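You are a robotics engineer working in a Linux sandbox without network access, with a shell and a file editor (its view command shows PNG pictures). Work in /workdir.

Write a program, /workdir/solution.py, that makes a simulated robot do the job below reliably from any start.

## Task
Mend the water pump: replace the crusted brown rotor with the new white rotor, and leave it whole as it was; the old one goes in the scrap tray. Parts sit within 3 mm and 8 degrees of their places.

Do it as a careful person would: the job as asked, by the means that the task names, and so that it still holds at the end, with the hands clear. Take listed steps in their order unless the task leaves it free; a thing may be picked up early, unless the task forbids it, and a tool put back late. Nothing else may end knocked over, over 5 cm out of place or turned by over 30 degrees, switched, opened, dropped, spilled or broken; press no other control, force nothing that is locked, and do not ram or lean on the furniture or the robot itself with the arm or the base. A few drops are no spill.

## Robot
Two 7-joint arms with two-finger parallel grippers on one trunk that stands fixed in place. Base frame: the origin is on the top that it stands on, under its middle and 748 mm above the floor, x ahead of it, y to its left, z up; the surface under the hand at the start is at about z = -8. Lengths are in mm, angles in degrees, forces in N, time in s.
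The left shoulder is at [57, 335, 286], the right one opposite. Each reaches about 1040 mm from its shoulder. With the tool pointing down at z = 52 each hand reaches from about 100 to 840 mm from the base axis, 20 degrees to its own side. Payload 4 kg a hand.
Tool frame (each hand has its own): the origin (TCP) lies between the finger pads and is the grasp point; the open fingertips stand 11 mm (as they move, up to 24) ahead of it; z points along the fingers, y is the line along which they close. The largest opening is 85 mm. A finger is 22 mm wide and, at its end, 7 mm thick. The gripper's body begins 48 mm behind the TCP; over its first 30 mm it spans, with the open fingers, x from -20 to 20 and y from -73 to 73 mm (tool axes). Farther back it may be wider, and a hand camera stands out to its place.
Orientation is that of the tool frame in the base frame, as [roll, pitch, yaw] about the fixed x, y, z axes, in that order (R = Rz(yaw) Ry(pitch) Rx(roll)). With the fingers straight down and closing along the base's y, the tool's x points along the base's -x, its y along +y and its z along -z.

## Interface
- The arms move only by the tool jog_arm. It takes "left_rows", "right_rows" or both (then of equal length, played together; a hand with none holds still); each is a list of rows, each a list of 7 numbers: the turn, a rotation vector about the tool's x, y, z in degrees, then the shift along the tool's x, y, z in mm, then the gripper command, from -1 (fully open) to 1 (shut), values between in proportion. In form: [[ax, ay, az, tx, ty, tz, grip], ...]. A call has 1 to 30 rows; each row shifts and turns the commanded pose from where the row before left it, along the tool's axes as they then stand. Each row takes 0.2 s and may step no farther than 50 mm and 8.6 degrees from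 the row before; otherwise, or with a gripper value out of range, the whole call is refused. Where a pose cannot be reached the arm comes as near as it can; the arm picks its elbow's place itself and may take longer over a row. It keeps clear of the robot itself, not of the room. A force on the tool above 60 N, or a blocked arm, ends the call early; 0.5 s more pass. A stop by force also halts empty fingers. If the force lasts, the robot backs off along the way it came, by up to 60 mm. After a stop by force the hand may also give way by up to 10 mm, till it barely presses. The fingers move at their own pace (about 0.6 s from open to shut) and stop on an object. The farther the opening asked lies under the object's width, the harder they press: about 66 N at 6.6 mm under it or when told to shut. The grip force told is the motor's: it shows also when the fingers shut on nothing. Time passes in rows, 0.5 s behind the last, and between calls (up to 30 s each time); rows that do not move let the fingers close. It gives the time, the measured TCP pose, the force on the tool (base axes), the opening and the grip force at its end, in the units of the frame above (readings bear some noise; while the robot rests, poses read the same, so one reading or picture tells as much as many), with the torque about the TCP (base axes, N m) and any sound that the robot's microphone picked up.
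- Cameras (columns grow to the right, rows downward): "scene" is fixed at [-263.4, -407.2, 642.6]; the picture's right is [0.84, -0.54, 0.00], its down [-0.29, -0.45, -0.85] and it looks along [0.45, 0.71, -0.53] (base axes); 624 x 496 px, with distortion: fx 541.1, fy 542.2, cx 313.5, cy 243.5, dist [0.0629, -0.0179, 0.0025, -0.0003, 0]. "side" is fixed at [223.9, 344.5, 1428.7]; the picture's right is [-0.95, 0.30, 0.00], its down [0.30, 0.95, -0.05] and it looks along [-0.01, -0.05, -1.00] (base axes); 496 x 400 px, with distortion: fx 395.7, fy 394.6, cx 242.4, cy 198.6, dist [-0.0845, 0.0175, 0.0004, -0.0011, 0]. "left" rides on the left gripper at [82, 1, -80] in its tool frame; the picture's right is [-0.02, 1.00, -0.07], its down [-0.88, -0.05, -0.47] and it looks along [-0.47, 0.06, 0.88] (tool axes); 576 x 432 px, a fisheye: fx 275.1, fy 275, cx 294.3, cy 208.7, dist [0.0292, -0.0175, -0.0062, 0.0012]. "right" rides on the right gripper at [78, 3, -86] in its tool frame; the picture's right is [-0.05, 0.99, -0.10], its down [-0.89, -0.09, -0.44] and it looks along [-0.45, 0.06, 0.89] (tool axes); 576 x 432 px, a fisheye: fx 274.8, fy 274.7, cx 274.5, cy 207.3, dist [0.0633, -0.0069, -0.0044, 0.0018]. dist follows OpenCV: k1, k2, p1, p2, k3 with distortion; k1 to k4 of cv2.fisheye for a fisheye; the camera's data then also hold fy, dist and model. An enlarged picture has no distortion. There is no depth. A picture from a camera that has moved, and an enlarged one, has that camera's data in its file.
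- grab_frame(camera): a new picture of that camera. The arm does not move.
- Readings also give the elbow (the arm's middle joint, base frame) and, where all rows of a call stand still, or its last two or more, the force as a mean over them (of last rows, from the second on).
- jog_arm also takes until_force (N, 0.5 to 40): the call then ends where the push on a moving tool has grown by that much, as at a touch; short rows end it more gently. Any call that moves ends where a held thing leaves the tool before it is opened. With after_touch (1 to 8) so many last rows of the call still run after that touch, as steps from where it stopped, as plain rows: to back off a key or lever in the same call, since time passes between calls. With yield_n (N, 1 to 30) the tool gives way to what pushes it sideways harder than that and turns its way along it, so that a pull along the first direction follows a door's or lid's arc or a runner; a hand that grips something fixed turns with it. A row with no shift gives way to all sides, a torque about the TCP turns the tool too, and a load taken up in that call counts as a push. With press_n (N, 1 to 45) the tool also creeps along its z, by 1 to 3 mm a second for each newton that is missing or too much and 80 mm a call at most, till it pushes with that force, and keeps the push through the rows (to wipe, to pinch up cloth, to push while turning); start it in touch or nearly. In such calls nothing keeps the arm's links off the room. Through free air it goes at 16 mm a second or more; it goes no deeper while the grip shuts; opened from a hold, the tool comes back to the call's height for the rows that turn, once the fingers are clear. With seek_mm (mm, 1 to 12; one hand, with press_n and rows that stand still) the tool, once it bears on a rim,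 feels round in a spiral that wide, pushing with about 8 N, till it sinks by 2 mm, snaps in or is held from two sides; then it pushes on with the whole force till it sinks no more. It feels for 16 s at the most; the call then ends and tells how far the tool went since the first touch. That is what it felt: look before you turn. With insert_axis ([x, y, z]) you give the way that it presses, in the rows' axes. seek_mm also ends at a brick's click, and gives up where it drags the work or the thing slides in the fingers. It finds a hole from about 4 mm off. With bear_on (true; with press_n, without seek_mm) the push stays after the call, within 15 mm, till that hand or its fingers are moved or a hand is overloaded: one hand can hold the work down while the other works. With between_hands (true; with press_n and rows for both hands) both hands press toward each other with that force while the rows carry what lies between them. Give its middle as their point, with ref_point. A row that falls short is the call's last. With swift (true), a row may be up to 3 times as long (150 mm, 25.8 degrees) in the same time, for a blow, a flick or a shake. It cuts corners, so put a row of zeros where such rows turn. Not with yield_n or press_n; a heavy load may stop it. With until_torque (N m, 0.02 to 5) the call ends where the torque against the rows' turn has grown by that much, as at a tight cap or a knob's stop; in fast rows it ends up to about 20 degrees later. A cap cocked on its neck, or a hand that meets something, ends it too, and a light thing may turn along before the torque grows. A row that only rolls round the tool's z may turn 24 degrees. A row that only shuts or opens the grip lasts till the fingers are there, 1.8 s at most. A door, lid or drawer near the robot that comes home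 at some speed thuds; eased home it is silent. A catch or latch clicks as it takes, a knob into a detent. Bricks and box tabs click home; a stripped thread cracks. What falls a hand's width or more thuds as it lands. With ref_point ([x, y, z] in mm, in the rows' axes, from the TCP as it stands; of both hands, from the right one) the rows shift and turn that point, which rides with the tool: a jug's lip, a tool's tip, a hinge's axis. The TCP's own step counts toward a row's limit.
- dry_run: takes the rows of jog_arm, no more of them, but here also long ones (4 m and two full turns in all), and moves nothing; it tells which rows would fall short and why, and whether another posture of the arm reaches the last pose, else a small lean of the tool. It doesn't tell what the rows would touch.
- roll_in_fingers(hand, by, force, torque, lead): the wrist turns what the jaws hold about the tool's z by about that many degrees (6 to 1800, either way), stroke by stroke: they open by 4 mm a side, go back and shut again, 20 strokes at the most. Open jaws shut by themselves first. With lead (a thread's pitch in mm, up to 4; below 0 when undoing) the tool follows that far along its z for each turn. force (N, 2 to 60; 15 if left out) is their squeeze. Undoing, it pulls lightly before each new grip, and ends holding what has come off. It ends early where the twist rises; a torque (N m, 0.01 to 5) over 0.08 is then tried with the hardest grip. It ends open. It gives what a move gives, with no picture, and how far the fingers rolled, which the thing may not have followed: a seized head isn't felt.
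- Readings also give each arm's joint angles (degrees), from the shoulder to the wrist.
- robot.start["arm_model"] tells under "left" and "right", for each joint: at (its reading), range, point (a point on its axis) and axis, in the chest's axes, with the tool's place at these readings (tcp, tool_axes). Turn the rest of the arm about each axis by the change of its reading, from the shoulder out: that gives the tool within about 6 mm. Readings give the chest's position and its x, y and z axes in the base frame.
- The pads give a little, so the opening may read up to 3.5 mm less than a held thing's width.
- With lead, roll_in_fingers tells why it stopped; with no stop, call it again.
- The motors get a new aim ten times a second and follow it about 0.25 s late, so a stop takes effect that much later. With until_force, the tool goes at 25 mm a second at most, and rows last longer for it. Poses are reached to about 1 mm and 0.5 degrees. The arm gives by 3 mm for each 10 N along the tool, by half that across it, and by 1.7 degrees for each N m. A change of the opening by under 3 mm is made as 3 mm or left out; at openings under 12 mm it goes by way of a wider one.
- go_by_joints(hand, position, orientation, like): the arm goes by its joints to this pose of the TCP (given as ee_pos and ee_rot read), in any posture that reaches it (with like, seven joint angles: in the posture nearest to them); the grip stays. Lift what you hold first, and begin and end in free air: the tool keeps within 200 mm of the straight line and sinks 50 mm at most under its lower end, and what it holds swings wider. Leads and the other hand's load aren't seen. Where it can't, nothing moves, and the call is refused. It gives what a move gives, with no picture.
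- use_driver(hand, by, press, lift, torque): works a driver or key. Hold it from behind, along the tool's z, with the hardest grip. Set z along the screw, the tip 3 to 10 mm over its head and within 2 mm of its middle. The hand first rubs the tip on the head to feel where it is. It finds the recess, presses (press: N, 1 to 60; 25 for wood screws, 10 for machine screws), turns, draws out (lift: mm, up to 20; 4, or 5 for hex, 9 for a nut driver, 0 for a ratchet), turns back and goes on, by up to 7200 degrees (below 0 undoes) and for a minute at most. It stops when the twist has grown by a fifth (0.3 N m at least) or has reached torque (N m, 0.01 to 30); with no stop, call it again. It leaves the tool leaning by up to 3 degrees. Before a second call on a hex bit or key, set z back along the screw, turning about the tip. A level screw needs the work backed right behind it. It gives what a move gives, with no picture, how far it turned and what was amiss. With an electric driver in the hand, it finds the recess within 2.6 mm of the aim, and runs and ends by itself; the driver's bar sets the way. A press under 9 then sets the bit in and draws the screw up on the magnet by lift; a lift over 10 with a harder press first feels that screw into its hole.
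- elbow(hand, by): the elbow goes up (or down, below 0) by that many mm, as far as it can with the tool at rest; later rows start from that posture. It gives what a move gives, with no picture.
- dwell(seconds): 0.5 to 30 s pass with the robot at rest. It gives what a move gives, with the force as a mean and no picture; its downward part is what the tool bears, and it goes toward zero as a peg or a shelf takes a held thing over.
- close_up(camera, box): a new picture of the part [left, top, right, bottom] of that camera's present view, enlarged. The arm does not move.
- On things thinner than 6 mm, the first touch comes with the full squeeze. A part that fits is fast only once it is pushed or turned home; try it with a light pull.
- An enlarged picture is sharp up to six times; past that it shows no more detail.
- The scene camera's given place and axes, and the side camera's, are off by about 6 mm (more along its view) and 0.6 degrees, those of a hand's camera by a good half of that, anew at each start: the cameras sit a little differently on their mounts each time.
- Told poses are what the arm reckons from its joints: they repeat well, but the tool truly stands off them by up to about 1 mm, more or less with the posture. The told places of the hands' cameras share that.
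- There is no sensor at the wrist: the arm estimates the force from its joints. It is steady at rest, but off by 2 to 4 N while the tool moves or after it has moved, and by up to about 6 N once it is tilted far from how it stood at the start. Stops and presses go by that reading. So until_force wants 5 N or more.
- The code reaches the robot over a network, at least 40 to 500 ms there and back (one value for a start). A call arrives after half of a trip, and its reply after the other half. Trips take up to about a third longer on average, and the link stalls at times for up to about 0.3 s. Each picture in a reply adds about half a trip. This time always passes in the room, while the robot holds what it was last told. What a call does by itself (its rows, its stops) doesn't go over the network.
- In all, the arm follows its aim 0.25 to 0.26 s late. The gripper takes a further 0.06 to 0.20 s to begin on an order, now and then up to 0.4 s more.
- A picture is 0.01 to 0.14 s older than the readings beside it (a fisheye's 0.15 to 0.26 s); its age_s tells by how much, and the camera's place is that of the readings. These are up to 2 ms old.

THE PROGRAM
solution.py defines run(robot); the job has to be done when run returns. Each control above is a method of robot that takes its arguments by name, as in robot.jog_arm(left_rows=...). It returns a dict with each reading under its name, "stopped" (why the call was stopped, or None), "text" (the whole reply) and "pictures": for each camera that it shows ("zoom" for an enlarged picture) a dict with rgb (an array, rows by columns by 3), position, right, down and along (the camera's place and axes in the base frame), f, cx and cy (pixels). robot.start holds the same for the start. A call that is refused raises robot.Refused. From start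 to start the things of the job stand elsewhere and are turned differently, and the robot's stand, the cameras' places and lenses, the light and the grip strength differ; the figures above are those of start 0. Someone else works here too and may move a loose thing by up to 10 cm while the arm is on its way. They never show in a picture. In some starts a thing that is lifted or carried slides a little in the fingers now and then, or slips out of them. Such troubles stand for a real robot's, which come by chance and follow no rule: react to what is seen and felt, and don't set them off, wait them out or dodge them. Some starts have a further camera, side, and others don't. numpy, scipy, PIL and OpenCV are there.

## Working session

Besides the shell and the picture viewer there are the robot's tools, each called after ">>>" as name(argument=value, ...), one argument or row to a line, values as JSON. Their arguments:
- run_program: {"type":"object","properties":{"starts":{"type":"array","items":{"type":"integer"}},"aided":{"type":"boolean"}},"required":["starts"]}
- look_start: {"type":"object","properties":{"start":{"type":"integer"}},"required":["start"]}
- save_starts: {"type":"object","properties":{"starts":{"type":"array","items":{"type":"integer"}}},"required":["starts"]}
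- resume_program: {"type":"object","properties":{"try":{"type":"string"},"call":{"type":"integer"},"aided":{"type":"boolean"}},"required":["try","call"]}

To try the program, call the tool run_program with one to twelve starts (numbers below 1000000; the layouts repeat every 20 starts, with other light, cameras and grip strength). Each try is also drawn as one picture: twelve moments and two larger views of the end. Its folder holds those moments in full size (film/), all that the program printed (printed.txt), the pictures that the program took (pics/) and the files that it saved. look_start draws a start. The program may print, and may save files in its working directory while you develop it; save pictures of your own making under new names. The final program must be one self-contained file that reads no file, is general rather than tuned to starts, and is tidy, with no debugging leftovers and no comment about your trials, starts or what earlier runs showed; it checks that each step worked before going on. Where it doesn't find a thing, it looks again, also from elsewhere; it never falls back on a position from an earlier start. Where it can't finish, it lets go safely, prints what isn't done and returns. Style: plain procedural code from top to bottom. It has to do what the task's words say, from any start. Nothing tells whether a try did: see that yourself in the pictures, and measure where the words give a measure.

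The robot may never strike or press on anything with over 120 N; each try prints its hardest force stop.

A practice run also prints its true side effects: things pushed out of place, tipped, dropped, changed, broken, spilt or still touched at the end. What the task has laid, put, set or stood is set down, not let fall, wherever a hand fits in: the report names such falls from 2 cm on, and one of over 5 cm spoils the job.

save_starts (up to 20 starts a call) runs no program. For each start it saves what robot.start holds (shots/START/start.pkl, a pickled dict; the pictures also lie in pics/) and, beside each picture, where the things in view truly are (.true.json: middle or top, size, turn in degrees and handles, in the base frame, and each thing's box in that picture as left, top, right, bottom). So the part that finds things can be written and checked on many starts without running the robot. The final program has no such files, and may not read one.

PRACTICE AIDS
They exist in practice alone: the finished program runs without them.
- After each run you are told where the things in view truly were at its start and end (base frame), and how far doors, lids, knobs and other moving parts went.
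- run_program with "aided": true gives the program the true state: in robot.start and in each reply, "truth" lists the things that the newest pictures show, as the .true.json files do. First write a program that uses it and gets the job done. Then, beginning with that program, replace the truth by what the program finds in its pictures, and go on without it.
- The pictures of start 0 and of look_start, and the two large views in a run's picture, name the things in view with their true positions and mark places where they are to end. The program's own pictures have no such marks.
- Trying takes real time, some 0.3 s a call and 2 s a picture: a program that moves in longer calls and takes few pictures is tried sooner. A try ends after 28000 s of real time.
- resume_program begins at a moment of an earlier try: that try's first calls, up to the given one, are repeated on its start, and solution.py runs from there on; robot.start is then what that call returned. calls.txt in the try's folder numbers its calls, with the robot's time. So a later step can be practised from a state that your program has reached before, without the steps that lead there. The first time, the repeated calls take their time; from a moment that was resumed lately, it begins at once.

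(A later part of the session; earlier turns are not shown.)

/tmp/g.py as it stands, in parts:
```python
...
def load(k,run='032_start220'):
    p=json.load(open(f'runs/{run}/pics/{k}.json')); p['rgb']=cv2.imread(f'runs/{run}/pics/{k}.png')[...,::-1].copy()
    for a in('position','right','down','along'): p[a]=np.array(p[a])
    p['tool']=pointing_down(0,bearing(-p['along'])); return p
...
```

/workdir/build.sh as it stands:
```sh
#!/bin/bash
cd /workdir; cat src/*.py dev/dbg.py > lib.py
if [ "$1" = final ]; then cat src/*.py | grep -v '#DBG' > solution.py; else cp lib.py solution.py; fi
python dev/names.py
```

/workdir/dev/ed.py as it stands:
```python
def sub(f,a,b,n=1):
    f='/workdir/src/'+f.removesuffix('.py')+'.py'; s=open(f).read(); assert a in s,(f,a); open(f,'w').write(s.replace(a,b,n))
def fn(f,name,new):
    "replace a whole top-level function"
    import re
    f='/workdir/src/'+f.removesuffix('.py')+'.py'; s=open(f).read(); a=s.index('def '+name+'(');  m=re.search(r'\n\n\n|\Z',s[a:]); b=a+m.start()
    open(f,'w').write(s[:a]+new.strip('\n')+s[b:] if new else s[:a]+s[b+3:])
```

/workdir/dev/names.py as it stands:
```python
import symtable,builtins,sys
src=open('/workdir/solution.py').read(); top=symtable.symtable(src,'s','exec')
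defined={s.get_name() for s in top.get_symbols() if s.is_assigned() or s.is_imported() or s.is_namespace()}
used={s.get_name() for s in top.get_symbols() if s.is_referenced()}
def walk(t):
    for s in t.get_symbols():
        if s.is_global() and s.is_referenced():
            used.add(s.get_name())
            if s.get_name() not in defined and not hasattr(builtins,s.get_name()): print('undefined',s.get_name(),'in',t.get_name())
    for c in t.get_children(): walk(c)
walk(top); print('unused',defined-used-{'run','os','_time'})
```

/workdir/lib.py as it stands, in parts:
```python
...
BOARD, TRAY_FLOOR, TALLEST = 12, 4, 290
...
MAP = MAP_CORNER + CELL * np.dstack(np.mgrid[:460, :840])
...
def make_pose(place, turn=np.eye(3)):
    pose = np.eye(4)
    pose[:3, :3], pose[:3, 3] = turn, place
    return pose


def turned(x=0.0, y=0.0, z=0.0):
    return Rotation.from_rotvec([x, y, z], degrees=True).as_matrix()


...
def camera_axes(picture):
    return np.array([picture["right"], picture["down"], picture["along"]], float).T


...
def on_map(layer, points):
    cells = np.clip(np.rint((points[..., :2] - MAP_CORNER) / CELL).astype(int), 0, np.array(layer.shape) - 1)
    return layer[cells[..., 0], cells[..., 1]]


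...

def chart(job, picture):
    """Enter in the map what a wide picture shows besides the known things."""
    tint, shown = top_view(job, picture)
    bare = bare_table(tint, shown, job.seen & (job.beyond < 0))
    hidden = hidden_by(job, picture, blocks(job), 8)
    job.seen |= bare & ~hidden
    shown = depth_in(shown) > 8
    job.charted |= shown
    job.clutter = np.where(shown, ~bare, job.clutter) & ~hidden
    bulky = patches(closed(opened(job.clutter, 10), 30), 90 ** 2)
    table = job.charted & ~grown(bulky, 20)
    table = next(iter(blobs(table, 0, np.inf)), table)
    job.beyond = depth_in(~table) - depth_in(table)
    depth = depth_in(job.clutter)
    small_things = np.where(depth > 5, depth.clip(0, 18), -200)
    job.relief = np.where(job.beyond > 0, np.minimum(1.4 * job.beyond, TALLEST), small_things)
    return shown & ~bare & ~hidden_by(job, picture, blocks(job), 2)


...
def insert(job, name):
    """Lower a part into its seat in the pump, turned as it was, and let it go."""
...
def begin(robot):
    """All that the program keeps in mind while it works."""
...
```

View /workdir/pics/m1.png

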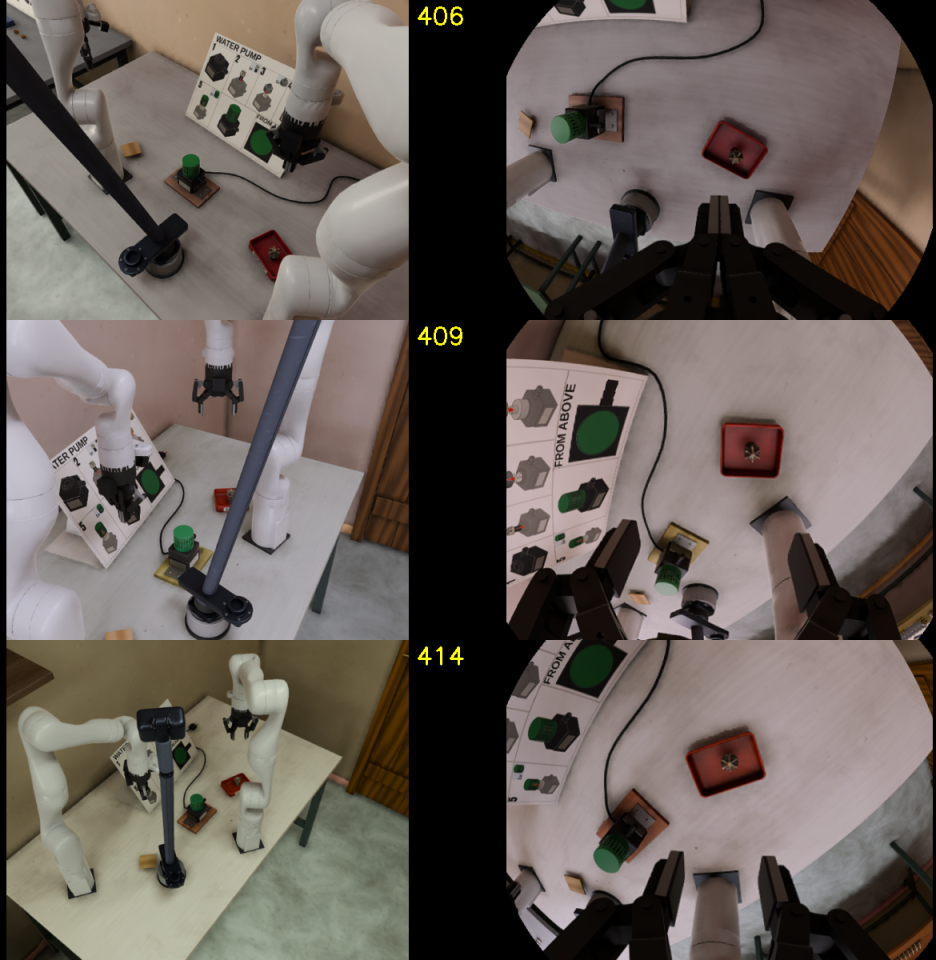

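View /workdir/pics/m2.png

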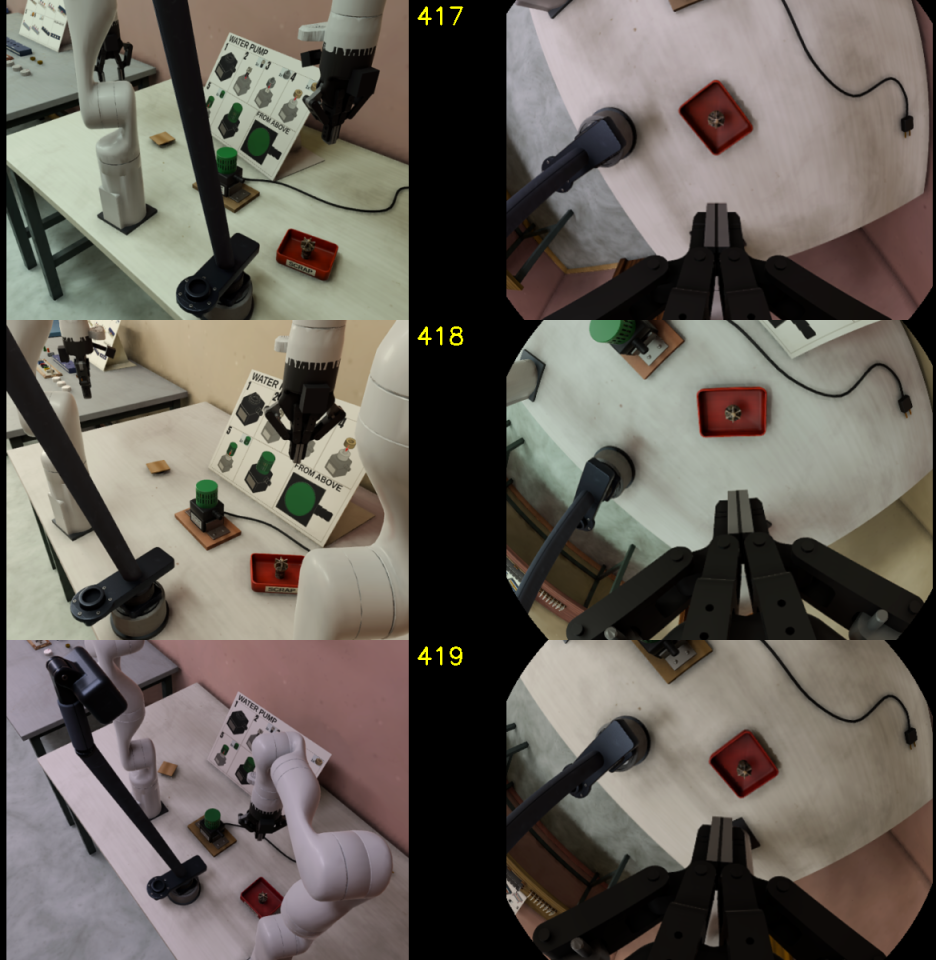

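>>> run_program(
  starts=[407,408,410,411,412,413,415,416,51231,73455,98760,612343],
)

```text
start 407: the program ran to its end; ended at 301 s after 205 calls; force stops 0; side effects: none; picture: runs/044_start407/film.png
truly, at the start (base frame, mm): new white rotor middle [190.0, 245.0, 19.0], turned -93.0 degrees; filter ring middle [199.0, 104.0, 103.0], turned -90.0 degrees; chamber cover middle [199.0, 104.0, 91.0], turned -90.0 degrees; strainer middle [199.0, 104.0, 93.0], turned -90.0 degrees; pump scrap top [231.0, -178.0, -1.0], turned -73.0 degrees; pump leaflet middle [514.0, 63.0, 125.0], turned -80.0 degrees; rotor rest middle [180.0, 352.0, 3.0], turned -105.0 degrees; scrap tray middle [231.0, -178.0, 10.0], turned -73.0 degrees
truly, at the end (base frame, mm): new white rotor middle [199.0, 104.0, 69.0], turned -90.0 degrees; filter ring middle [199.0, 104.0, 103.0], turned -90.0 degrees; chamber cover middle [199.0, 104.0, 91.0], turned -90.0 degrees; strainer middle [199.0, 104.0, 93.0], turned -90.0 degrees; crusted brown rotor middle [229.0, -179.0, 23.0], turned -140.0 degrees; pump scrap top [231.0, -178.0, -1.0], turned -73.0 degrees; scrap tray middle [231.0, -178.0, 10.0], turned -73.0 degrees; rotor rest middle [180.0, 352.0, 3.0], turned -105.0 degrees; pump leaflet middle [514.0, 63.0, 125.0], turned -80.0 degrees
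The pump is mended and the old rotor is in the scrap tray.

start 408: the program ran to its end; ended at 341 s after 215 calls; force stops 0; side effects: none; picture: runs/044_start408/film.png
truly, at the start (base frame, mm): new white rotor middle [148.0, 251.0, 22.0], turned 31.0 degrees; filter ring middle [212.0, 263.0, 106.0], turned -82.0 degrees; chamber cover middle [212.0, 263.0, 94.0], turned -82.0 degrees; strainer middle [212.0, 263.0, 96.0], turned -82.0 degrees; pump scrap top [136.0, -65.0, 1.0], turned -122.0 degrees; pump leaflet middle [448.0, 355.0, 140.0], turned -74.0 degrees; scrap tray middle [136.0, -65.0, 11.0], turned -122.0 degrees
truly, at the end (base frame, mm): new white rotor middle [212.0, 263.0, 72.0], turned 99.0 degrees; filter ring middle [212.0, 262.0, 106.0], turned -80.0 degrees; chamber cover middle [212.0, 263.0, 94.0], turned -75.0 degrees; strainer middle [212.0, 263.0, 96.0], turned -81.0 degrees; crusted brown rotor middle [134.0, -64.0, 25.0], turned 160.0 degrees; pump scrap top [136.0, -65.0, 1.0], turned -122.0 degrees; rotor rest middle [112.0, 583.0, 6.0], turned -42.0 degrees; scrap tray middle [136.0, -65.0, 11.0], turned -122.0 degrees
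Trying again: the new rotor doesn't show between the fingers.
The pump is mended and the old rotor is in the scrap tray.

start 410: the program ran to its end; ended at 357 s after 219 calls; force stops 0; side effects: none; picture: runs/044_start410/film.png
truly, at the start (base frame, mm): new white rotor middle [150.0, 269.0, 20.0], turned 102.0 degrees; filter ring middle [201.0, 130.0, 105.0], turned -78.0 degrees; chamber cover middle [201.0, 130.0, 93.0], turned -78.0 degrees; strainer middle [201.0, 130.0, 95.0], turned -78.0 degrees; pump scrap top [193.0, -214.0, 1.0], turned -50.0 degrees; pump leaflet middle [475.0, 229.0, 138.0], turned -80.0 degrees; rotor rest middle [164.0, 473.0, 4.0], turned -98.0 degrees; scrap tray middle [193.0, -214.0, 11.0], turned -50.0 degrees
truly, at the end (base frame, mm): new white rotor middle [201.0, 130.0, 70.0], turned -139.0 degrees; filter ring middle [201.0, 130.0, 105.0], turned -78.0 degrees; chamber cover middle [201.0, 130.0, 93.0], turned -78.0 degrees; strainer middle [201.0, 130.0, 95.0], turned -77.0 degrees; crusted brown rotor middle [193.0, -215.0, 25.0], turned -140.0 degrees; pump scrap top [193.0, -214.0, 1.0], turned -50.0 degrees; rotor rest middle [164.0, 473.0, 4.0], turned -98.0 degrees; scrap tray middle [193.0, -214.0, 11.0], turned -50.0 degrees; pump leaflet middle [475.0, 229.0, 138.0], turned -80.0 degrees
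The pump is mended and the old rotor is in the scrap tray.

start 411: the program ran to its end; ended at 482 s after 278 calls; force stops 0; side effects: none; picture: runs/044_start411/film.png
truly, at the start (base frame, mm): new white rotor middle [235.0, -76.0, 22.0], turned 156.0 degrees; filter ring middle [250.0, -278.0, 106.0], turned -81.0 degrees; chamber cover middle [250.0, -278.0, 94.0], turned -81.0 degrees; strainer middle [250.0, -278.0, 96.0], turned -81.0 degrees; pump scrap top [279.0, -564.0, 2.0], turned -108.0 degrees; pump leaflet middle [465.0, -182.0, 140.0], turned -65.0 degrees; scrap tray middle [279.0, -564.0, 12.0], turned -108.0 degrees; rotor rest middle [226.0, 55.0, 6.0], turned -137.0 degrees
truly, at the end (base frame, mm): new white rotor middle [251.0, -279.0, 72.0], turned -137.0 degrees; filter ring middle [250.0, -278.0, 106.0], turned -81.0 degrees; chamber cover middle [250.0, -278.0, 94.0], turned -81.0 degrees; strainer middle [250.0, -278.0, 96.0], turned -81.0 degrees; crusted brown rotor middle [283.0, -568.0, 26.0], turned -40.0 degrees; pump scrap top [279.0, -564.0, 2.0], turned -108.0 degrees; scrap tray middle [279.0, -564.0, 12.0], turned -108.0 degrees; rotor rest middle [226.0, 55.0, 6.0], turned -137.0 degrees
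Trying again: the strainer doesn't show between the fingers.
The pump is mended and the old rotor is in the scrap tray.

start 412: the program ran to its end; ended at 322 s after 215 calls; force stops 0; side effects: none; picture: runs/044_start412/film.png
truly, at the start (base frame, mm): new white rotor middle [113.0, 168.0, 16.0], turned 178.0 degrees; filter ring middle [185.0, 130.0, 100.0], turned -76.0 degrees; chamber cover middle [185.0, 130.0, 88.0], turned -76.0 degrees; strainer middle [185.0, 130.0, 90.0], turned -76.0 degrees; pump scrap top [256.0, -206.0, -4.0], turned -85.0 degrees; pump leaflet middle [492.0, 253.0, 124.0], turned -80.0 degrees; scrap tray middle [256.0, -206.0, 5.0], turned -85.0 degrees
truly, at the end (base frame, mm): new white rotor middle [185.0, 130.0, 66.0], turned -132.0 degrees; filter ring middle [185.0, 130.0, 100.0], turned -76.0 degrees; chamber cover middle [185.0, 130.0, 88.0], turned -76.0 degrees; strainer middle [185.0, 130.0, 90.0], turned -76.0 degrees; crusted brown rotor middle [258.0, -207.0, 20.0], turned 160.0 degrees; pump scrap top [256.0, -206.0, -4.0], turned -85.0 degrees; rotor rest middle [59.0, 483.0, 0.0], turned -126.0 degrees; scrap tray middle [256.0, -206.0, 5.0], turned -85.0 degrees
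The pump is mended and the old rotor is in the scrap tray.

start 413: the program ran to its end; ended at 327 s after 227 calls; force stops 0; side effects: none; picture: runs/044_start413/film.png
truly, at the start (base frame, mm): new white rotor middle [85.0, 223.0, 21.0], turned 78.0 degrees; filter ring middle [165.0, 140.0, 106.0], turned -76.0 degrees; chamber cover middle [165.0, 140.0, 94.0], turned -76.0 degrees; strainer middle [165.0, 140.0, 96.0], turned -76.0 degrees; pump scrap top [182.0, -52.0, 1.0], turned -90.0 degrees; pump leaflet middle [410.0, 312.0, 124.0], turned -61.0 degrees; scrap tray middle [182.0, -52.0, 11.0], turned -90.0 degrees
truly, at the end (base frame, mm): new white rotor middle [164.0, 140.0, 71.0], turned -135.0 degrees; filter ring middle [165.0, 140.0, 106.0], turned -76.0 degrees; chamber cover middle [165.0, 140.0, 94.0], turned -76.0 degrees; strainer middle [165.0, 140.0, 96.0], turned -76.0 degrees; crusted brown rotor middle [182.0, -49.0, 25.0], turned -120.0 degrees; pump scrap top [182.0, -52.0, 1.0], turned -90.0 degrees; rotor rest middle [114.0, 490.0, 5.0], turned -127.0 degrees; scrap tray middle [182.0, -52.0, 11.0], turned -90.0 degrees; pump leaflet middle [410.0, 312.0, 124.0], turned -61.0 degrees
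Trying again: the strainer isn't where it was.
The pump is mended and the old rotor is in the scrap tray.

start 415: the program ran to its end; ended at 629 s after 330 calls; force stops 0; side effects: none; picture: runs/044_start415/film.png
truly, at the start (base frame, mm): new white rotor middle [140.0, 222.0, 19.0], turned 31.0 degrees; filter ring middle [239.0, 26.0, 103.0], turned -76.0 degrees; chamber cover middle [239.0, 26.0, 91.0], turned -76.0 degrees; strainer middle [239.0, 26.0, 93.0], turned -76.0 degrees; pump scrap top [255.0, -273.0, -2.0], turned -67.0 degrees; pump leaflet middle [528.0, 37.0, 133.0], turned -66.0 degrees; scrap tray middle [255.0, -273.0, 8.0], turned -67.0 degrees; rotor rest middle [168.0, 338.0, 3.0], turned -91.0 degrees
truly, at the end (base frame, mm): new white rotor middle [239.0, 25.0, 69.0], turned -15.0 degrees; filter ring middle [239.0, 26.0, 103.0], turned -75.0 degrees; chamber cover middle [239.0, 26.0, 91.0], turned -75.0 degrees; strainer middle [239.0, 26.0, 93.0], turned -75.0 degrees; crusted brown rotor middle [253.0, -271.0, 22.0], turned -100.0 degrees; pump scrap top [255.0, -273.0, -2.0], turned -67.0 degrees; scrap tray middle [255.0, -273.0, 8.0], turned -67.0 degrees; pump leaflet middle [528.0, 37.0, 133.0], turned -66.0 degrees
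Trying again: the new rotor isn't where it was.
The pump is mended and the old rotor is in the scrap tray.

start 416: the program ran to its end; ended at 392 s after 256 calls; force stops 0; side effects: none; picture: runs/044_start416/film.png
truly, at the start (base frame, mm): new white rotor middle [296.0, 255.0, 21.0], turned -148.0 degrees; strainer middle [194.0, 90.0, 95.0], turned -89.0 degrees; pump scrap top [102.0, -174.0, 1.0], turned -104.0 degrees; pump leaflet middle [538.0, 127.0, 120.0], turned -89.0 degrees; rotor rest middle [212.0, 428.0, 5.0], turned -74.0 degrees
truly, at the end (base frame, mm): new white rotor middle [194.0, 90.0, 71.0], turned -149.0 degrees; filter ring middle [194.0, 90.0, 105.0], turned -90.0 degrees; chamber cover middle [194.0, 90.0, 93.0], turned -90.0 degrees; strainer middle [194.0, 90.0, 95.0], turned -90.0 degrees; crusted brown rotor middle [102.0, -173.0, 25.0], turned -140.0 degrees; pump scrap top [102.0, -174.0, 1.0], turned -104.0 degrees; scrap tray middle [102.0, -174.0, 11.0], turned -104.0 degrees
The pump is mended and the old rotor is in the scrap tray.

start 51231: the program ran to its end; ended at 446 s after 265 calls; force stops 0; side effects: none; picture: runs/044_start51231/film.png
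truly, at the start (base frame, mm): new white rotor middle [235.0, -76.0, 22.0], turned 156.0 degrees; filter ring middle [250.0, -278.0, 106.0], turned -81.0 degrees; chamber cover middle [250.0, -278.0, 94.0], turned -81.0 degrees; strainer middle [250.0, -278.0, 96.0], turned -81.0 degrees; pump scrap top [279.0, -564.0, 2.0], turned -108.0 degrees; pump leaflet middle [465.0, -182.0, 140.0], turned -65.0 degrees; scrap tray middle [279.0, -564.0, 12.0], turned -108.0 degrees; rotor rest middle [226.0, 55.0, 6.0], turned -137.0 degrees
truly, at the end (base frame, mm): new white rotor middle [251.0, -278.0, 72.0], turned -134.0 degrees; filter ring middle [250.0, -278.0, 106.0], turned -82.0 degrees; chamber cover middle [250.0, -278.0, 94.0], turned -82.0 degrees; strainer middle [250.0, -278.0, 96.0], turned -81.0 degrees; crusted brown rotor middle [283.0, -568.0, 26.0], turned -40.0 degrees; pump scrap top [279.0, -564.0, 2.0], turned -108.0 degrees; rotor rest middle [226.0, 55.0, 6.0], turned -137.0 degrees; scrap tray middle [279.0, -564.0, 12.0], turned -108.0 degrees; pump leaflet middle [483.0, -243.0, 140.0], turned -68.0 degrees
Trying again: the new rotor doesn't go in.
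The pump is mended and the old rotor is in the scrap tray.

start 73455: the program ran to its end; ended at 335 s after 231 calls; force stops 0; side effects: none; picture: runs/044_start73455/film.png
truly, at the start (base frame, mm): new white rotor middle [140.0, 222.0, 19.0], turned 31.0 degrees; filter ring middle [239.0, 26.0, 103.0], turned -76.0 degrees; chamber cover middle [239.0, 26.0, 91.0], turned -76.0 degrees; strainer middle [239.0, 26.0, 93.0], turned -76.0 degrees; pump scrap top [255.0, -273.0, -2.0], turned -67.0 degrees; pump leaflet middle [528.0, 37.0, 133.0], turned -66.0 degrees; scrap tray middle [255.0, -273.0, 8.0], turned -67.0 degrees
truly, at the end (base frame, mm): new white rotor middle [238.0, 26.0, 69.0], turned -135.0 degrees; filter ring middle [239.0, 26.0, 103.0], turned -74.0 degrees; chamber cover middle [239.0, 26.0, 91.0], turned -74.0 degrees; strainer middle [239.0, 26.0, 93.0], turned -75.0 degrees; crusted brown rotor middle [256.0, -274.0, 22.0], turned 140.0 degrees; pump scrap top [255.0, -273.0, -2.0], turned -67.0 degrees; scrap tray middle [255.0, -273.0, 8.0], turned -67.0 degrees; rotor rest middle [168.0, 338.0, 3.0], turned -91.0 degrees; pump leaflet middle [528.0, 37.0, 133.0], turned -66.0 degrees
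The pump is mended and the old rotor is in the scrap tray.

start 98760: the program ran to its end; ended at 586 s after 335 calls; force stops 0; side effects: none; picture: runs/044_start98760/film.png
truly, at the start (base frame, mm): new white rotor middle [86.0, 566.0, 16.0], turned 37.0 degrees; filter ring middle [244.0, 227.0, 100.0], turned -83.0 degrees; chamber cover middle [244.0, 227.0, 88.0], turned -83.0 degrees; strainer middle [244.0, 227.0, 90.0], turned -83.0 degrees; pump scrap top [319.0, -64.0, -4.0], turned -98.0 degrees; scrap tray middle [319.0, -64.0, 5.0], turned -98.0 degrees; pump leaflet middle [556.0, 346.0, 130.0], turned -78.0 degrees; rotor rest middle [243.0, 513.0, 0.0], turned -77.0 degrees
truly, at the end (base frame, mm): new white rotor middle [244.0, 227.0, 66.0], turned -25.0 degrees; filter ring middle [244.0, 227.0, 100.0], turned -82.0 degrees; chamber cover middle [244.0, 227.0, 88.0], turned -82.0 degrees; strainer middle [244.0, 227.0, 90.0], turned -83.0 degrees; crusted brown rotor middle [323.0, -64.0, 20.0], turned -140.0 degrees; pump scrap top [319.0, -64.0, -4.0], turned -98.0 degrees; rotor rest middle [243.0, 513.0, 0.0], turned -77.0 degrees; scrap tray middle [319.0, -64.0, 5.0], turned -98.0 degrees; pump leaflet middle [556.0, 346.0, 130.0], turned -78.0 degrees
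Trying again: the new rotor doesn't show between the fingers.
Trying again: the new rotor isn't where it was.
The pump is mended and the old rotor is in the scrap tray.

start 612343: the program ran to its end; ended at 290 s after 207 calls; force stops 0; side effects: none; picture: runs/044_start612343/film.png
truly, at the start (base frame, mm): new white rotor middle [247.0, 204.0, 17.0], turned 140.0 degrees; filter ring middle [211.0, 98.0, 101.0], turned -97.0 degrees; chamber cover middle [211.0, 98.0, 89.0], turned -97.0 degrees; strainer middle [211.0, 98.0, 91.0], turned -97.0 degrees; pump scrap top [220.0, -134.0, -3.0], turned -78.0 degrees; pump leaflet middle [494.0, 125.0, 137.0], turned -90.0 degrees; scrap tray middle [220.0, -134.0, 6.0], turned -78.0 degrees
truly, at the end (base frame, mm): new white rotor middle [210.0, 97.0, 67.0], turned 144.0 degrees; filter ring middle [211.0, 97.0, 101.0], turned -96.0 degrees; chamber cover middle [211.0, 98.0, 89.0], turned -96.0 degrees; strainer middle [211.0, 98.0, 91.0], turned -96.0 degrees; crusted brown rotor middle [222.0, -133.0, 21.0], turned -120.0 degrees; pump scrap top [220.0, -134.0, -3.0], turned -78.0 degrees; rotor rest middle [197.0, 427.0, 1.0], turned -126.0 degrees; scrap tray middle [220.0, -134.0, 6.0], turned -78.0 degrees; pump leaflet middle [494.0, 125.0, 137.0], turned -90.0 degrees
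The pump is mended and the old rotor is in the scrap tray.
```

View /workdir/runs/044_start51231/film.png

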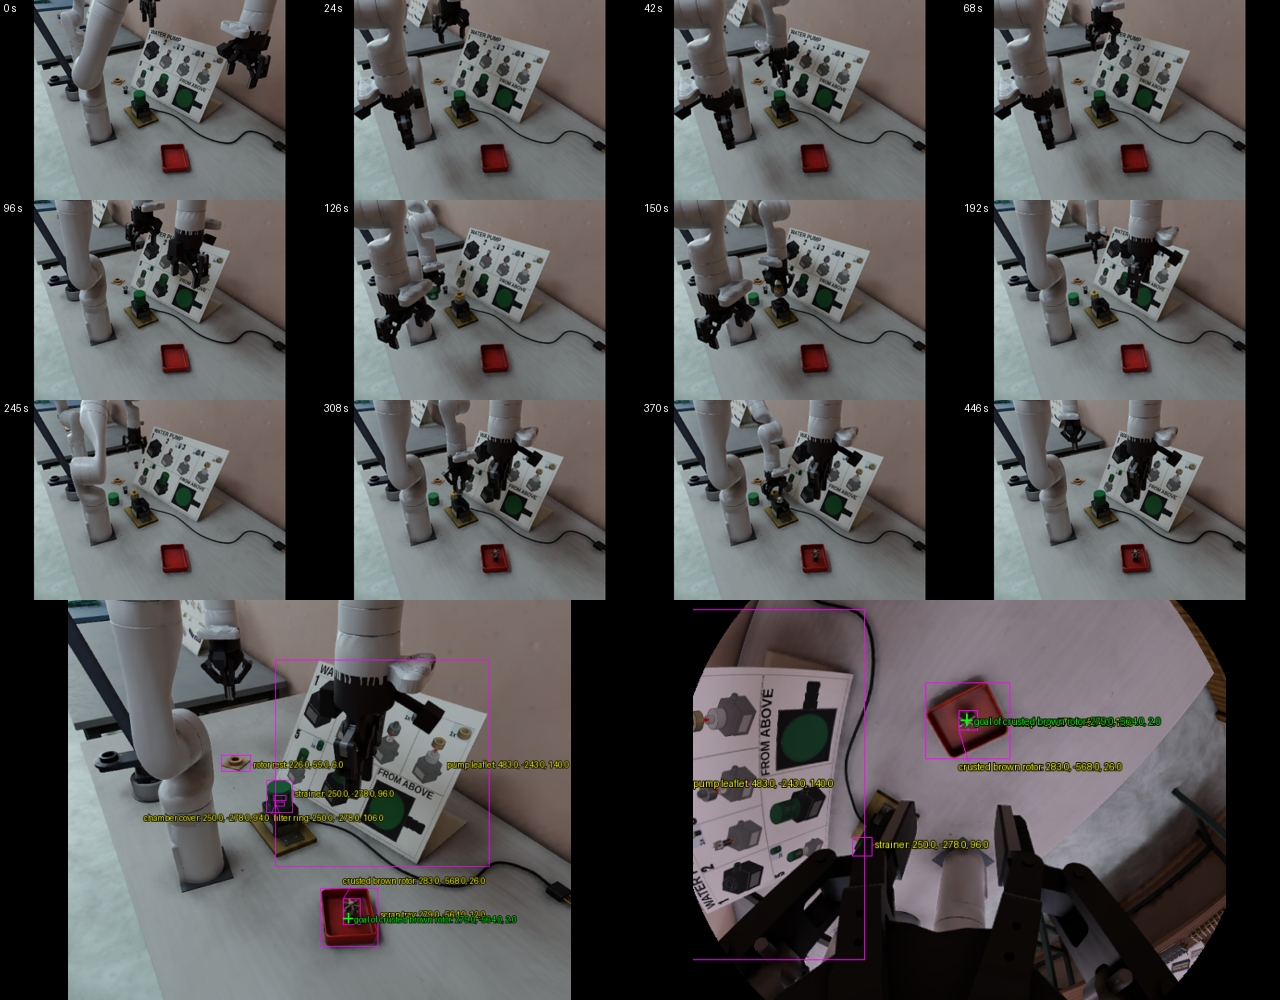

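```bash
cd /workdir && python - <<'E'
import cv2,glob,numpy as np,os,json
fs=[f for f in sorted(glob.glob('runs/044_start51231/pics/*.png')) if 'zoom' not in f]
for f in fs:
    d=json.load(open(f[:-4]+'.json')); print(os.path.basename(f), [round(x) for x in d['position']], end='; ')
E
./build.sh
```

```text
000_left.png [290, -66, 428]; 000_right.png [399, -574, 386]; 000_scene.png [36, -1014, 628]; 000_side.png [45, -284, 1345]; 001_right.png [399, -574, 386]; 002_left.png [290, -66, 428]; 012_left.png [360, -266, 383]; 054_left.png [311, -314, 390]; 062_right.png [397, -513, 389]; 066_left.png [312, -314, 390]; 071_scene.png [36, -1014, 628]; 075_left.png [259, -262, 390]; 128_right.png [334, -624, 390]; 154_right.png [330, -628, 390]; 206_right.png [330, -627, 390]; 304_right.png [330, -626, 390]; unused set()
```

>>> run_program(
  starts=[51231],
)

```text
start 51231: the program ran to its end; ended at 411 s after 251 calls; force stops 0; side effects: none; picture: runs/045_start51231/film.png
truly, at the start (base frame, mm): new white rotor middle [235.0, -76.0, 22.0], turned 156.0 degrees; filter ring middle [250.0, -278.0, 106.0], turned -81.0 degrees; chamber cover middle [250.0, -278.0, 94.0], turned -81.0 degrees; strainer middle [250.0, -278.0, 96.0], turned -81.0 degrees; pump scrap top [279.0, -564.0, 2.0], turned -108.0 degrees; pump leaflet middle [465.0, -182.0, 140.0], turned -65.0 degrees; scrap tray middle [279.0, -564.0, 12.0], turned -108.0 degrees; rotor rest middle [226.0, 55.0, 6.0], turned -137.0 degrees
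truly, at the end (base frame, mm): new white rotor middle [250.0, -279.0, 72.0], turned -144.0 degrees; filter ring middle [250.0, -278.0, 106.0], turned -82.0 degrees; chamber cover middle [250.0, -278.0, 94.0], turned -82.0 degrees; strainer middle [250.0, -278.0, 96.0], turned -81.0 degrees; crusted brown rotor middle [284.0, -567.0, 26.0], turned -40.0 degrees; pump scrap top [279.0, -564.0, 2.0], turned -108.0 degrees; rotor rest middle [226.0, 55.0, 6.0], turned -137.0 degrees; scrap tray middle [279.0, -564.0, 12.0], turned -108.0 degrees; pump leaflet middle [465.0, -182.0, 140.0], turned -65.0 degrees
The pump is mended and the old rotor is in the scrap tray.
calls 251 t 411.2 | mishaps
```

```bash
cd /workdir && awk '$2>=240 && $2<=310 {printf "%s@%d:%s ", $1,$2,substr($4,1,4)}' runs/044_start51231/calls.txt; echo; ./L 045_start51231 135 185 140 | grep -v "fit\|no way"
```

```text
147@240:go_b 148@240:dry_ 149@244:jog_ 150@244:clos 151@248:go_b 152@248:dry_ 153@250:jog_ 154@251:jog_ 155@251:clos 156@255:jog_ 157@256:jog_ 158@256:clos 159@258:jog_ 160@260:jog_ 161@262:jog_ 162@262:dry_ 163@268:jog_ 164@269:jog_ 165@269:clos 166@271:jog_ 167@273:jog_ 168@275:jog_ 169@276:jog_ 170@277:jog_ 171@278:clos 172@282:go_b 173@282:dry_ 174@284:jog_ 175@284:grab 176@290:go_b 177@290:dry_ 178@294:jog_ 179@294:clos 180@297:jog_ 181@298:jog_ 182@298:clos 183@300:jog_ 184@302:jog_ 185@304:jog_ 186@304:dry_ 187@307:jog_ 188@307:clos 189@309:jog_ 
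135   . jog r t218 9 <153.9 -16.0 111.5 y-26 t179.8> g85.2 q3=-1 q7=-100 e9 
138   . jog r t225 18 <133.7 -82.8 191.6 y74 t179.8> g85.2 q3=-14 q7=-1 e10 
141   . jog r t231 18 <153.1 -15.5 111.5 y173 t180.0> g85.2 q3=-21 q7=86 e51 
143   . go_ r t235 0 <154.3 -16.2 111.6 y173 t179.9> g85.2 q3=-2 q7=99 e11 
145   . jog r t239 16 <153.9 -15.7 111.3 y73 t179.8> g85.2 q3=24 q7=15 e43 
146 calibrated right [0.3 4.1 -0.2 0.3 -0.1 -0.3 -0.0 -0.1] [-0.0 -0.1 0.1 -0.2 0.1 -0.2 0.1 -0.1 0.2 0.1 0.1 -0.0]
148   . jog r t244 10 <153.7 -16.0 111.0 y20 t179.9> g85.2 q3=38 q7=-28 e78 
149   . jog r t246 1 <153.8 -16.0 110.9 y20 t179.9> g43.2 q3=38 q7=-28 e78 
151   . jog r t250 12 <154.0 -15.8 55.8 y20 t179.9> g43.2 q3=31 q7=-18 e80 
152   . jog r t250 1 <153.9 -15.9 55.7 y20 t179.9> g43.2 q3=31 q7=-18 e80 
154   . jog r t253 1 <153.9 -15.8 55.8 y20 t179.9> g24.8 q3=31 q7=-18 e80 
155   . jog r t255 7 <154.4 -16.0 71.7 y20 t179.9> g24.8 q3=34 q7=-21 e82 
156   . jog r t256 5 <154.3 -16.4 104.6 y20 t179.9> g24.8 q3=38 q7=-26 e81 
157   . go_ r t259 0 <154.0 -16.9 104.8 y20 t179.8> g24.8 q3=-0 q7=-52 e6 
159   . jog r t264 23 <283.7 -566.6 95.5 y-40 t179.6> g24.8 q3=49 q7=46 e116 
161   . jog r t266 1 <282.7 -567.2 90.8 y-40 t179.6> g24.8 q3=48 q7=46 e116 
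162   . jog r t268 5 <282.9 -566.8 68.2 y-40 t179.6> g24.8 q3=44 q7=50 e114 
163   . jog r t270 9 <283.7 -567.5 59.8 y-40 t179.6> g24.8 q3=42 q7=52 e113 UF
164   . jog r t271 1 <283.7 -567.5 59.8 y-40 t179.6> g43.6 q3=42 q7=52 e113 
165   . jog r t273 4 <283.3 -566.8 114.5 y-40 t179.6> g43.6 q3=51 q7=42 e111 
167   . jog r t275 2 <283.2 -567.2 159.9 y-40 t179.6> g43.6 q3=56 q7=34 e98 
168   . go_ r t279 0 <283.9 -567.5 159.8 y-40 t179.6> g43.6 q3=-0 q7=8 e6 
170   . jog r t281 8 <282.0 -567.6 307.8 y-47 t179.9> g43.6 q3=1 q7=1 e5 
171 tray [281.3 -565.7 72.5 51.8 44.2]
171 STEP close_pump
172   . go_ l t288 0 <150.9 118.7 219.7 y-144 t179.9> g43.6 q3=-6 q7=78 e2 
174   . jog l t291 13 <233.9 -76.6 111.2 y-144 t179.9> g43.6 q3=-1 q7=77 e9 
176   . jog l t293 2 <234.2 -75.6 111.9 y-144 t180.0> g43.6 q3=-1 q7=77 e9 
177   . jog l t296 12 <234.3 -75.9 56.7 y-144 t179.9> g43.6 q3=-1 q7=76 e11 
178   . jog l t297 1 <234.3 -76.0 57.2 y-144 t180.0> g43.6 q3=-1 q7=76 e10 
180   . jog l t299 2 <234.3 -76.0 57.1 y-144 t180.0> g43.6 q3=-1 q7=76 e10 
181   . jog l t300 1 <234.5 -76.3 56.7 y-144 t180.0> g24.8 q3=-1 q7=76 e10 
182   . jog l t302 7 <234.2 -75.8 72.9 y-144 t180.0> g24.8 q3=-2 q7=76 e10 
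183   . jog l t304 5 <233.8 -75.6 105.5 y-144 t180.0> g24.8 q3=-2 q7=76 e12 
185   . jog l t307 12 <250.7 -278.0 154.4 y-81 t179.9> g24.8 q3=15 q7=14 e27 
```

```bash
cd /workdir && cat > solution.py <<'E'
def run(robot):
    s = robot.start
    for h in ("left", "right"):
        print(h, s[h + "_ee_pos"], s[h + "_ee_rot"], s[h + "_elbow"], s[h + "_joint angles"], s[h + "_ft_force"])
E
```

```text
(no output)
```

>>> resume_program(
  try="044_start51231",
  call=176,
)

```text
start 51231: the program ran to its end; ended at 291 s after 0 calls; force stops 0; side effects: none; picture: runs/046_start51231/film.png
truly, at the start (base frame, mm): new white rotor middle [235.0, -76.0, 22.0], turned 156.0 degrees; filter ring middle [250.0, -278.0, 106.0], turned -81.0 degrees; chamber cover middle [250.0, -278.0, 94.0], turned -81.0 degrees; strainer middle [250.0, -278.0, 96.0], turned -81.0 degrees; pump scrap top [279.0, -564.0, 2.0], turned -108.0 degrees; pump leaflet middle [465.0, -182.0, 140.0], turned -65.0 degrees; scrap tray middle [279.0, -564.0, 12.0], turned -108.0 degrees; rotor rest middle [226.0, 55.0, 6.0], turned -137.0 degrees
truly, at the end (base frame, mm): new white rotor middle [235.0, -76.0, 22.0], turned 156.0 degrees; filter ring middle [264.0, -142.0, 28.0], turned -29.0 degrees; chamber cover middle [264.0, -142.0, 16.0], turned -29.0 degrees; strainer middle [160.0, -139.0, 22.0], turned -29.0 degrees; crusted brown rotor middle [283.0, -568.0, 26.0], turned -40.0 degrees; pump scrap top [279.0, -564.0, 2.0], turned -108.0 degrees; rotor rest middle [226.0, 55.0, 6.0], turned -137.0 degrees; scrap tray middle [279.0, -564.0, 12.0], turned -108.0 degrees; pump leaflet middle [483.0, -243.0, 140.0], turned -68.0 degrees
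left [150.2, 118.7, 219.5] [-180.0, 0.2, -143.8] [49.9, 357.9, 705.9] [60.6, -3.9, -5.8, 128.1, -0.2, 56.0, 77.5] [2.2, 0.2, 0.3]
right [281.6, -566.9, 307.5] [179.9, -0.3, -46.9] [71.0, -348.9, 706.0] [-44.9, 2.8, 2.2, 103.6, 0.0, 73.2, 0.2] [-0.7, -1.3, -0.3]
```

>>> resume_program(
  try="044_start51231",
  call=185,
)

```text
start 51231: the program ran to its end; ended at 304 s after 0 calls; force stops 0; side effects: pump rotor is still touched; picture: runs/047_start51231/film.png
truly, at the start (base frame, mm): new white rotor middle [235.0, -76.0, 22.0], turned 156.0 degrees; filter ring middle [250.0, -278.0, 106.0], turned -81.0 degrees; chamber cover middle [250.0, -278.0, 94.0], turned -81.0 degrees; strainer middle [250.0, -278.0, 96.0], turned -81.0 degrees; pump scrap top [279.0, -564.0, 2.0], turned -108.0 degrees; pump leaflet middle [465.0, -182.0, 140.0], turned -65.0 degrees; scrap tray middle [279.0, -564.0, 12.0], turned -108.0 degrees; rotor rest middle [226.0, 55.0, 6.0], turned -137.0 degrees
truly, at the end (base frame, mm): new white rotor middle [235.0, -76.0, 71.0], turned 156.0 degrees; filter ring middle [264.0, -142.0, 28.0], turned -29.0 degrees; chamber cover middle [264.0, -142.0, 16.0], turned -29.0 degrees; strainer middle [160.0, -139.0, 22.0], turned -29.0 degrees; crusted brown rotor middle [283.0, -568.0, 26.0], turned -40.0 degrees; pump scrap top [279.0, -564.0, 2.0], turned -108.0 degrees; rotor rest middle [226.0, 55.0, 6.0], turned -137.0 degrees; pump leaflet middle [483.0, -243.0, 140.0], turned -68.0 degrees; scrap tray middle [279.0, -564.0, 12.0], turned -108.0 degrees
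left [234.9, -76.3, 105.8] [-180.0, -0.2, -144.2] [157.9, 127.9, 641.9] [65.5, 32.3, -1.3, 103.8, 0.7, 43.9, 77.0] [-0.2, -0.8, -2.6]
right [281.6, -566.9, 307.5] [179.9, -0.3, -46.9] [71.0, -348.9, 706.0] [-44.9, 2.8, 2.2, 103.6, 0.0, 73.2, 0.2] [-0.7, -1.3, -0.3]
```

>>> resume_program(
  try="044_start51231",
  call=161,
)

```text
start 51231: the program ran to its end; ended at 262 s after 0 calls; force stops 0; side effects: pump rotor old is still touched; picture: runs/048_start51231/film.png
truly, at the start (base frame, mm): new white rotor middle [235.0, -76.0, 22.0], turned 156.0 degrees; filter ring middle [250.0, -278.0, 106.0], turned -81.0 degrees; chamber cover middle [250.0, -278.0, 94.0], turned -81.0 degrees; strainer middle [250.0, -278.0, 96.0], turned -81.0 degrees; pump scrap top [279.0, -564.0, 2.0], turned -108.0 degrees; pump leaflet middle [465.0, -182.0, 140.0], turned -65.0 degrees; scrap tray middle [279.0, -564.0, 12.0], turned -108.0 degrees; rotor rest middle [226.0, 55.0, 6.0], turned -137.0 degrees
truly, at the end (base frame, mm): new white rotor middle [235.0, -76.0, 22.0], turned 156.0 degrees; filter ring middle [264.0, -142.0, 28.0], turned -29.0 degrees; chamber cover middle [264.0, -142.0, 16.0], turned -29.0 degrees; strainer middle [160.0, -139.0, 22.0], turned -29.0 degrees; crusted brown rotor middle [373.0, 176.0, 71.0], turned 40.0 degrees; pump scrap top [279.0, -564.0, 2.0], turned -108.0 degrees; rotor rest middle [226.0, 55.0, 6.0], turned -137.0 degrees; pump leaflet middle [476.0, -171.0, 140.0], turned -69.0 degrees
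left [207.9, 506.1, 219.8] [-179.9, 0.2, 45.9] [33.9, 312.9, 705.9] [-43.4, -4.2, 6.3, 128.3, 0.7, 56.1, 3.4] [-0.5, -2.0, 0.6]
right [372.4, 175.0, 104.7] [-179.8, -0.2, 39.6] [222.0, -57.9, 564.0] [60.1, 48.6, 4.2, 69.8, -3.7, 61.5, -16.1] [-1.1, -1.9, -2.8]
```

>>> resume_program(
  try="044_start51231",
  call=163,
)

```text
start 51231: the program ran to its end; ended at 269 s after 0 calls; force stops 0; side effects: pump rotor old is still touched; picture: runs/049_start51231/film.png
truly, at the start (base frame, mm): new white rotor middle [235.0, -76.0, 22.0], turned 156.0 degrees; filter ring middle [250.0, -278.0, 106.0], turned -81.0 degrees; chamber cover middle [250.0, -278.0, 94.0], turned -81.0 degrees; strainer middle [250.0, -278.0, 96.0], turned -81.0 degrees; pump scrap top [279.0, -564.0, 2.0], turned -108.0 degrees; pump leaflet middle [465.0, -182.0, 140.0], turned -65.0 degrees; scrap tray middle [279.0, -564.0, 12.0], turned -108.0 degrees; rotor rest middle [226.0, 55.0, 6.0], turned -137.0 degrees
truly, at the end (base frame, mm): new white rotor middle [235.0, -76.0, 22.0], turned 156.0 degrees; filter ring middle [264.0, -142.0, 28.0], turned -29.0 degrees; chamber cover middle [264.0, -142.0, 16.0], turned -29.0 degrees; strainer middle [160.0, -139.0, 22.0], turned -29.0 degrees; crusted brown rotor middle [279.0, -567.0, 59.0], turned -40.0 degrees; pump scrap top [279.0, -564.0, 2.0], turned -108.0 degrees; scrap tray middle [279.0, -564.0, 12.0], turned -108.0 degrees; pump leaflet middle [483.0, -243.0, 140.0], turned -68.0 degrees
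left [207.9, 506.1, 219.8] [-179.9, 0.2, 45.9] [33.9, 312.9, 705.9] [-43.4, -4.2, 6.3, 128.2, 0.7, 56.1, 3.4] [-0.6, -2.2, 0.7]
right [278.7, -567.2, 92.7] [-179.9, -0.2, -40.2] [235.0, -395.9, 663.0] [-18.6, 25.8, 38.2, 127.9, -28.7, 34.5, 38.0] [0.2, -2.1, -0.1]
```

```bash
cd /workdir && cp final_b.py solution.py && ls shots | tr '\n' ' ' | cut -c1-200; python - <<'E'
import json,glob
for s in (11,14,13):
    for f in glob.glob(f'shots/{s}/**/*.true.json',recursive=True):
        d=json.load(open(f)); d=d if isinstance(d,list) else d.get('things',d)
        l=[t for t in d if 'leaflet' in t['name']]
        if l: print(s,{k:v for k,v in l[0].items() if k!='box'}); break
print(json.load(open('runs/044_start51231/pics/054_left.json')).keys())
E
grep -n "def chart" -A20 src/*.py | grep -n "DBG\|relief" | cut -c1-200
```

```text
0 1 10 11 12 13 14 15 16 17 18 19 2 20 21 22 23 24 25 26 27 28 29 3 30 31 32 33 34 35 36 37 38 39 4 5 6 7 8 9 
11 {'name': 'pump leaflet', 'centre': [465.0, -182.0, 140.0], 'size': [450.0, 206.0, 284.0], 'yaw': -65.0, 'tilt': 0, 'foot_top_z': [-2.0, 282.0]}
14 {'name': 'pump leaflet', 'centre': [531.0, -63.0, 127.0], 'size': [420.0, 193.0, 265.0], 'yaw': -46.0, 'tilt': 0, 'foot_top_z': [-6.0, 259.0]}
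13 {'name': 'pump leaflet', 'centre': [410.0, 312.0, 124.0], 'size': [402.0, 184.0, 254.0], 'yaw': -61.0, 'tilt': 0, 'foot_top_z': [-3.0, 251.0]}
dict_keys(['position', 'right', 'down', 'along', 'f', 'cx', 'cy', 'fy', 'dist', 'model', 'age_s'])
16:src/g_map.py-88-    job.relief = np.where(job.beyond > 0, np.minimum(1.4 * job.beyond, TALLEST), small_things)
```

>>> save_starts(
  starts=[51231],
)

```text
shots/51231: start.pkl, pics/000_scene.true.json, pics/000_right.true.json, pics/000_left.true.json, pics/000_side.true.json
```

```bash
cd /workdir && cat > dev/relief.py <<'E'
import sys,pickle,json,glob,os,cv2,numpy as np
sys.path.insert(0,'/workdir')
import lib
from lib import *
lib.log=lambda *a:None; lib.log_call=lambda *a:None
start=pickle.load(open('shots/51231/start.pkl','rb'))
class R:
    Refused=RuntimeError
    def grab_frame(s,camera): return dict(start,text='',pictures={camera:start['pictures'][camera]})
r=R(); r.start=start
job=begin(r); job.table=-2; job.pump=make_pose([250,-278,-2],turned(z=-81)); job.tray=(281,-565,72,52,44)
def cam(p): return make_pose(p['position'],camera_axes(p))
for n in ('012_left','054_left','062_right','066_left','075_left','128_right','154_right'):
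    f='runs/044_start51231/pics/'+n; p=json.load(open(f+'.json')); p['rgb']=cv2.imread(f+'.png')[...,::-1].copy()
    lens=job.lens[n[4:]]; p['tool']=cam(p)@np.linalg.inv(cam(lens))@lens['tool']; p['opening']=85
    chart(job,p)
q=(MAP-[465,-182])@turned(z=-65)[:2,:2]
true=np.where((abs(q[...,0])<225)&(abs(q[...,1])<103),(q[...,1]+103)*284/206,0)
if __name__=='__main__':
    def show(h):
        im=cv2.applyColorMap(np.clip(h*255/290,0,255).astype(np.uint8),cv2.COLORMAP_VIRIDIS); im[true>h.clip(0)+25]=(0,0,255)
        e=cv2.morphologyEx((true>0).astype(np.uint8),cv2.MORPH_GRADIENT,np.ones((2,2)))>0; im[e]=255
        return im[::-1,::-1][:,180:760]
    old=np.where(job.beyond>0,np.minimum(1.4*job.beyond,290),0)
    print('under old',(true-old).max(),'now',(true-job.relief.clip(0)).max())
    cv2.imwrite('pics/rel.png',cv2.resize(np.hstack([show(old),show(job.relief)]),None,fx=.8,fy=.8))
E
python - <<'E'
import sys; sys.path.insert(0,'/workdir/dev')
from ed import sub
sub('g_map','''def chart(job, picture):''','''def depth_from_pump(job):
    """For the places beyond the pump, how much of the straight way there from the pump isn't open table."""
    if job.pump is None:
        return np.zeros(MAP.shape[:2])
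    way = MAP - job.pump[:2, 3]
    share = np.mean([on_map(job.beyond, MAP - back * way) > 0 for back in np.arange(0.5, 30) / 30], axis=0)
    return share * np.linalg.norm(way, axis=2) * (way[..., 0] > 0)


def chart(job, picture):''')
sub('g_map','''    job.relief = np.where(job.beyond > 0, np.minimum(1.4 * job.beyond, TALLEST), small_things)
''','''    big_things = np.maximum(1.4 * job.beyond, 1.1 * depth_from_pump(job))    # a sloping front may have sheer sides
    job.relief = np.where(job.beyond > 0, np.minimum(big_things, TALLEST), small_things)
''')
E
cd /workdir && cat src/*.py dev/dbg.py > lib.py && time python dev/relief.py
```

```text
under old 236.53527256672726 now 33.718434985991394
real	0m4.073s
user	0m3.632s
sys	0m0.366s
```

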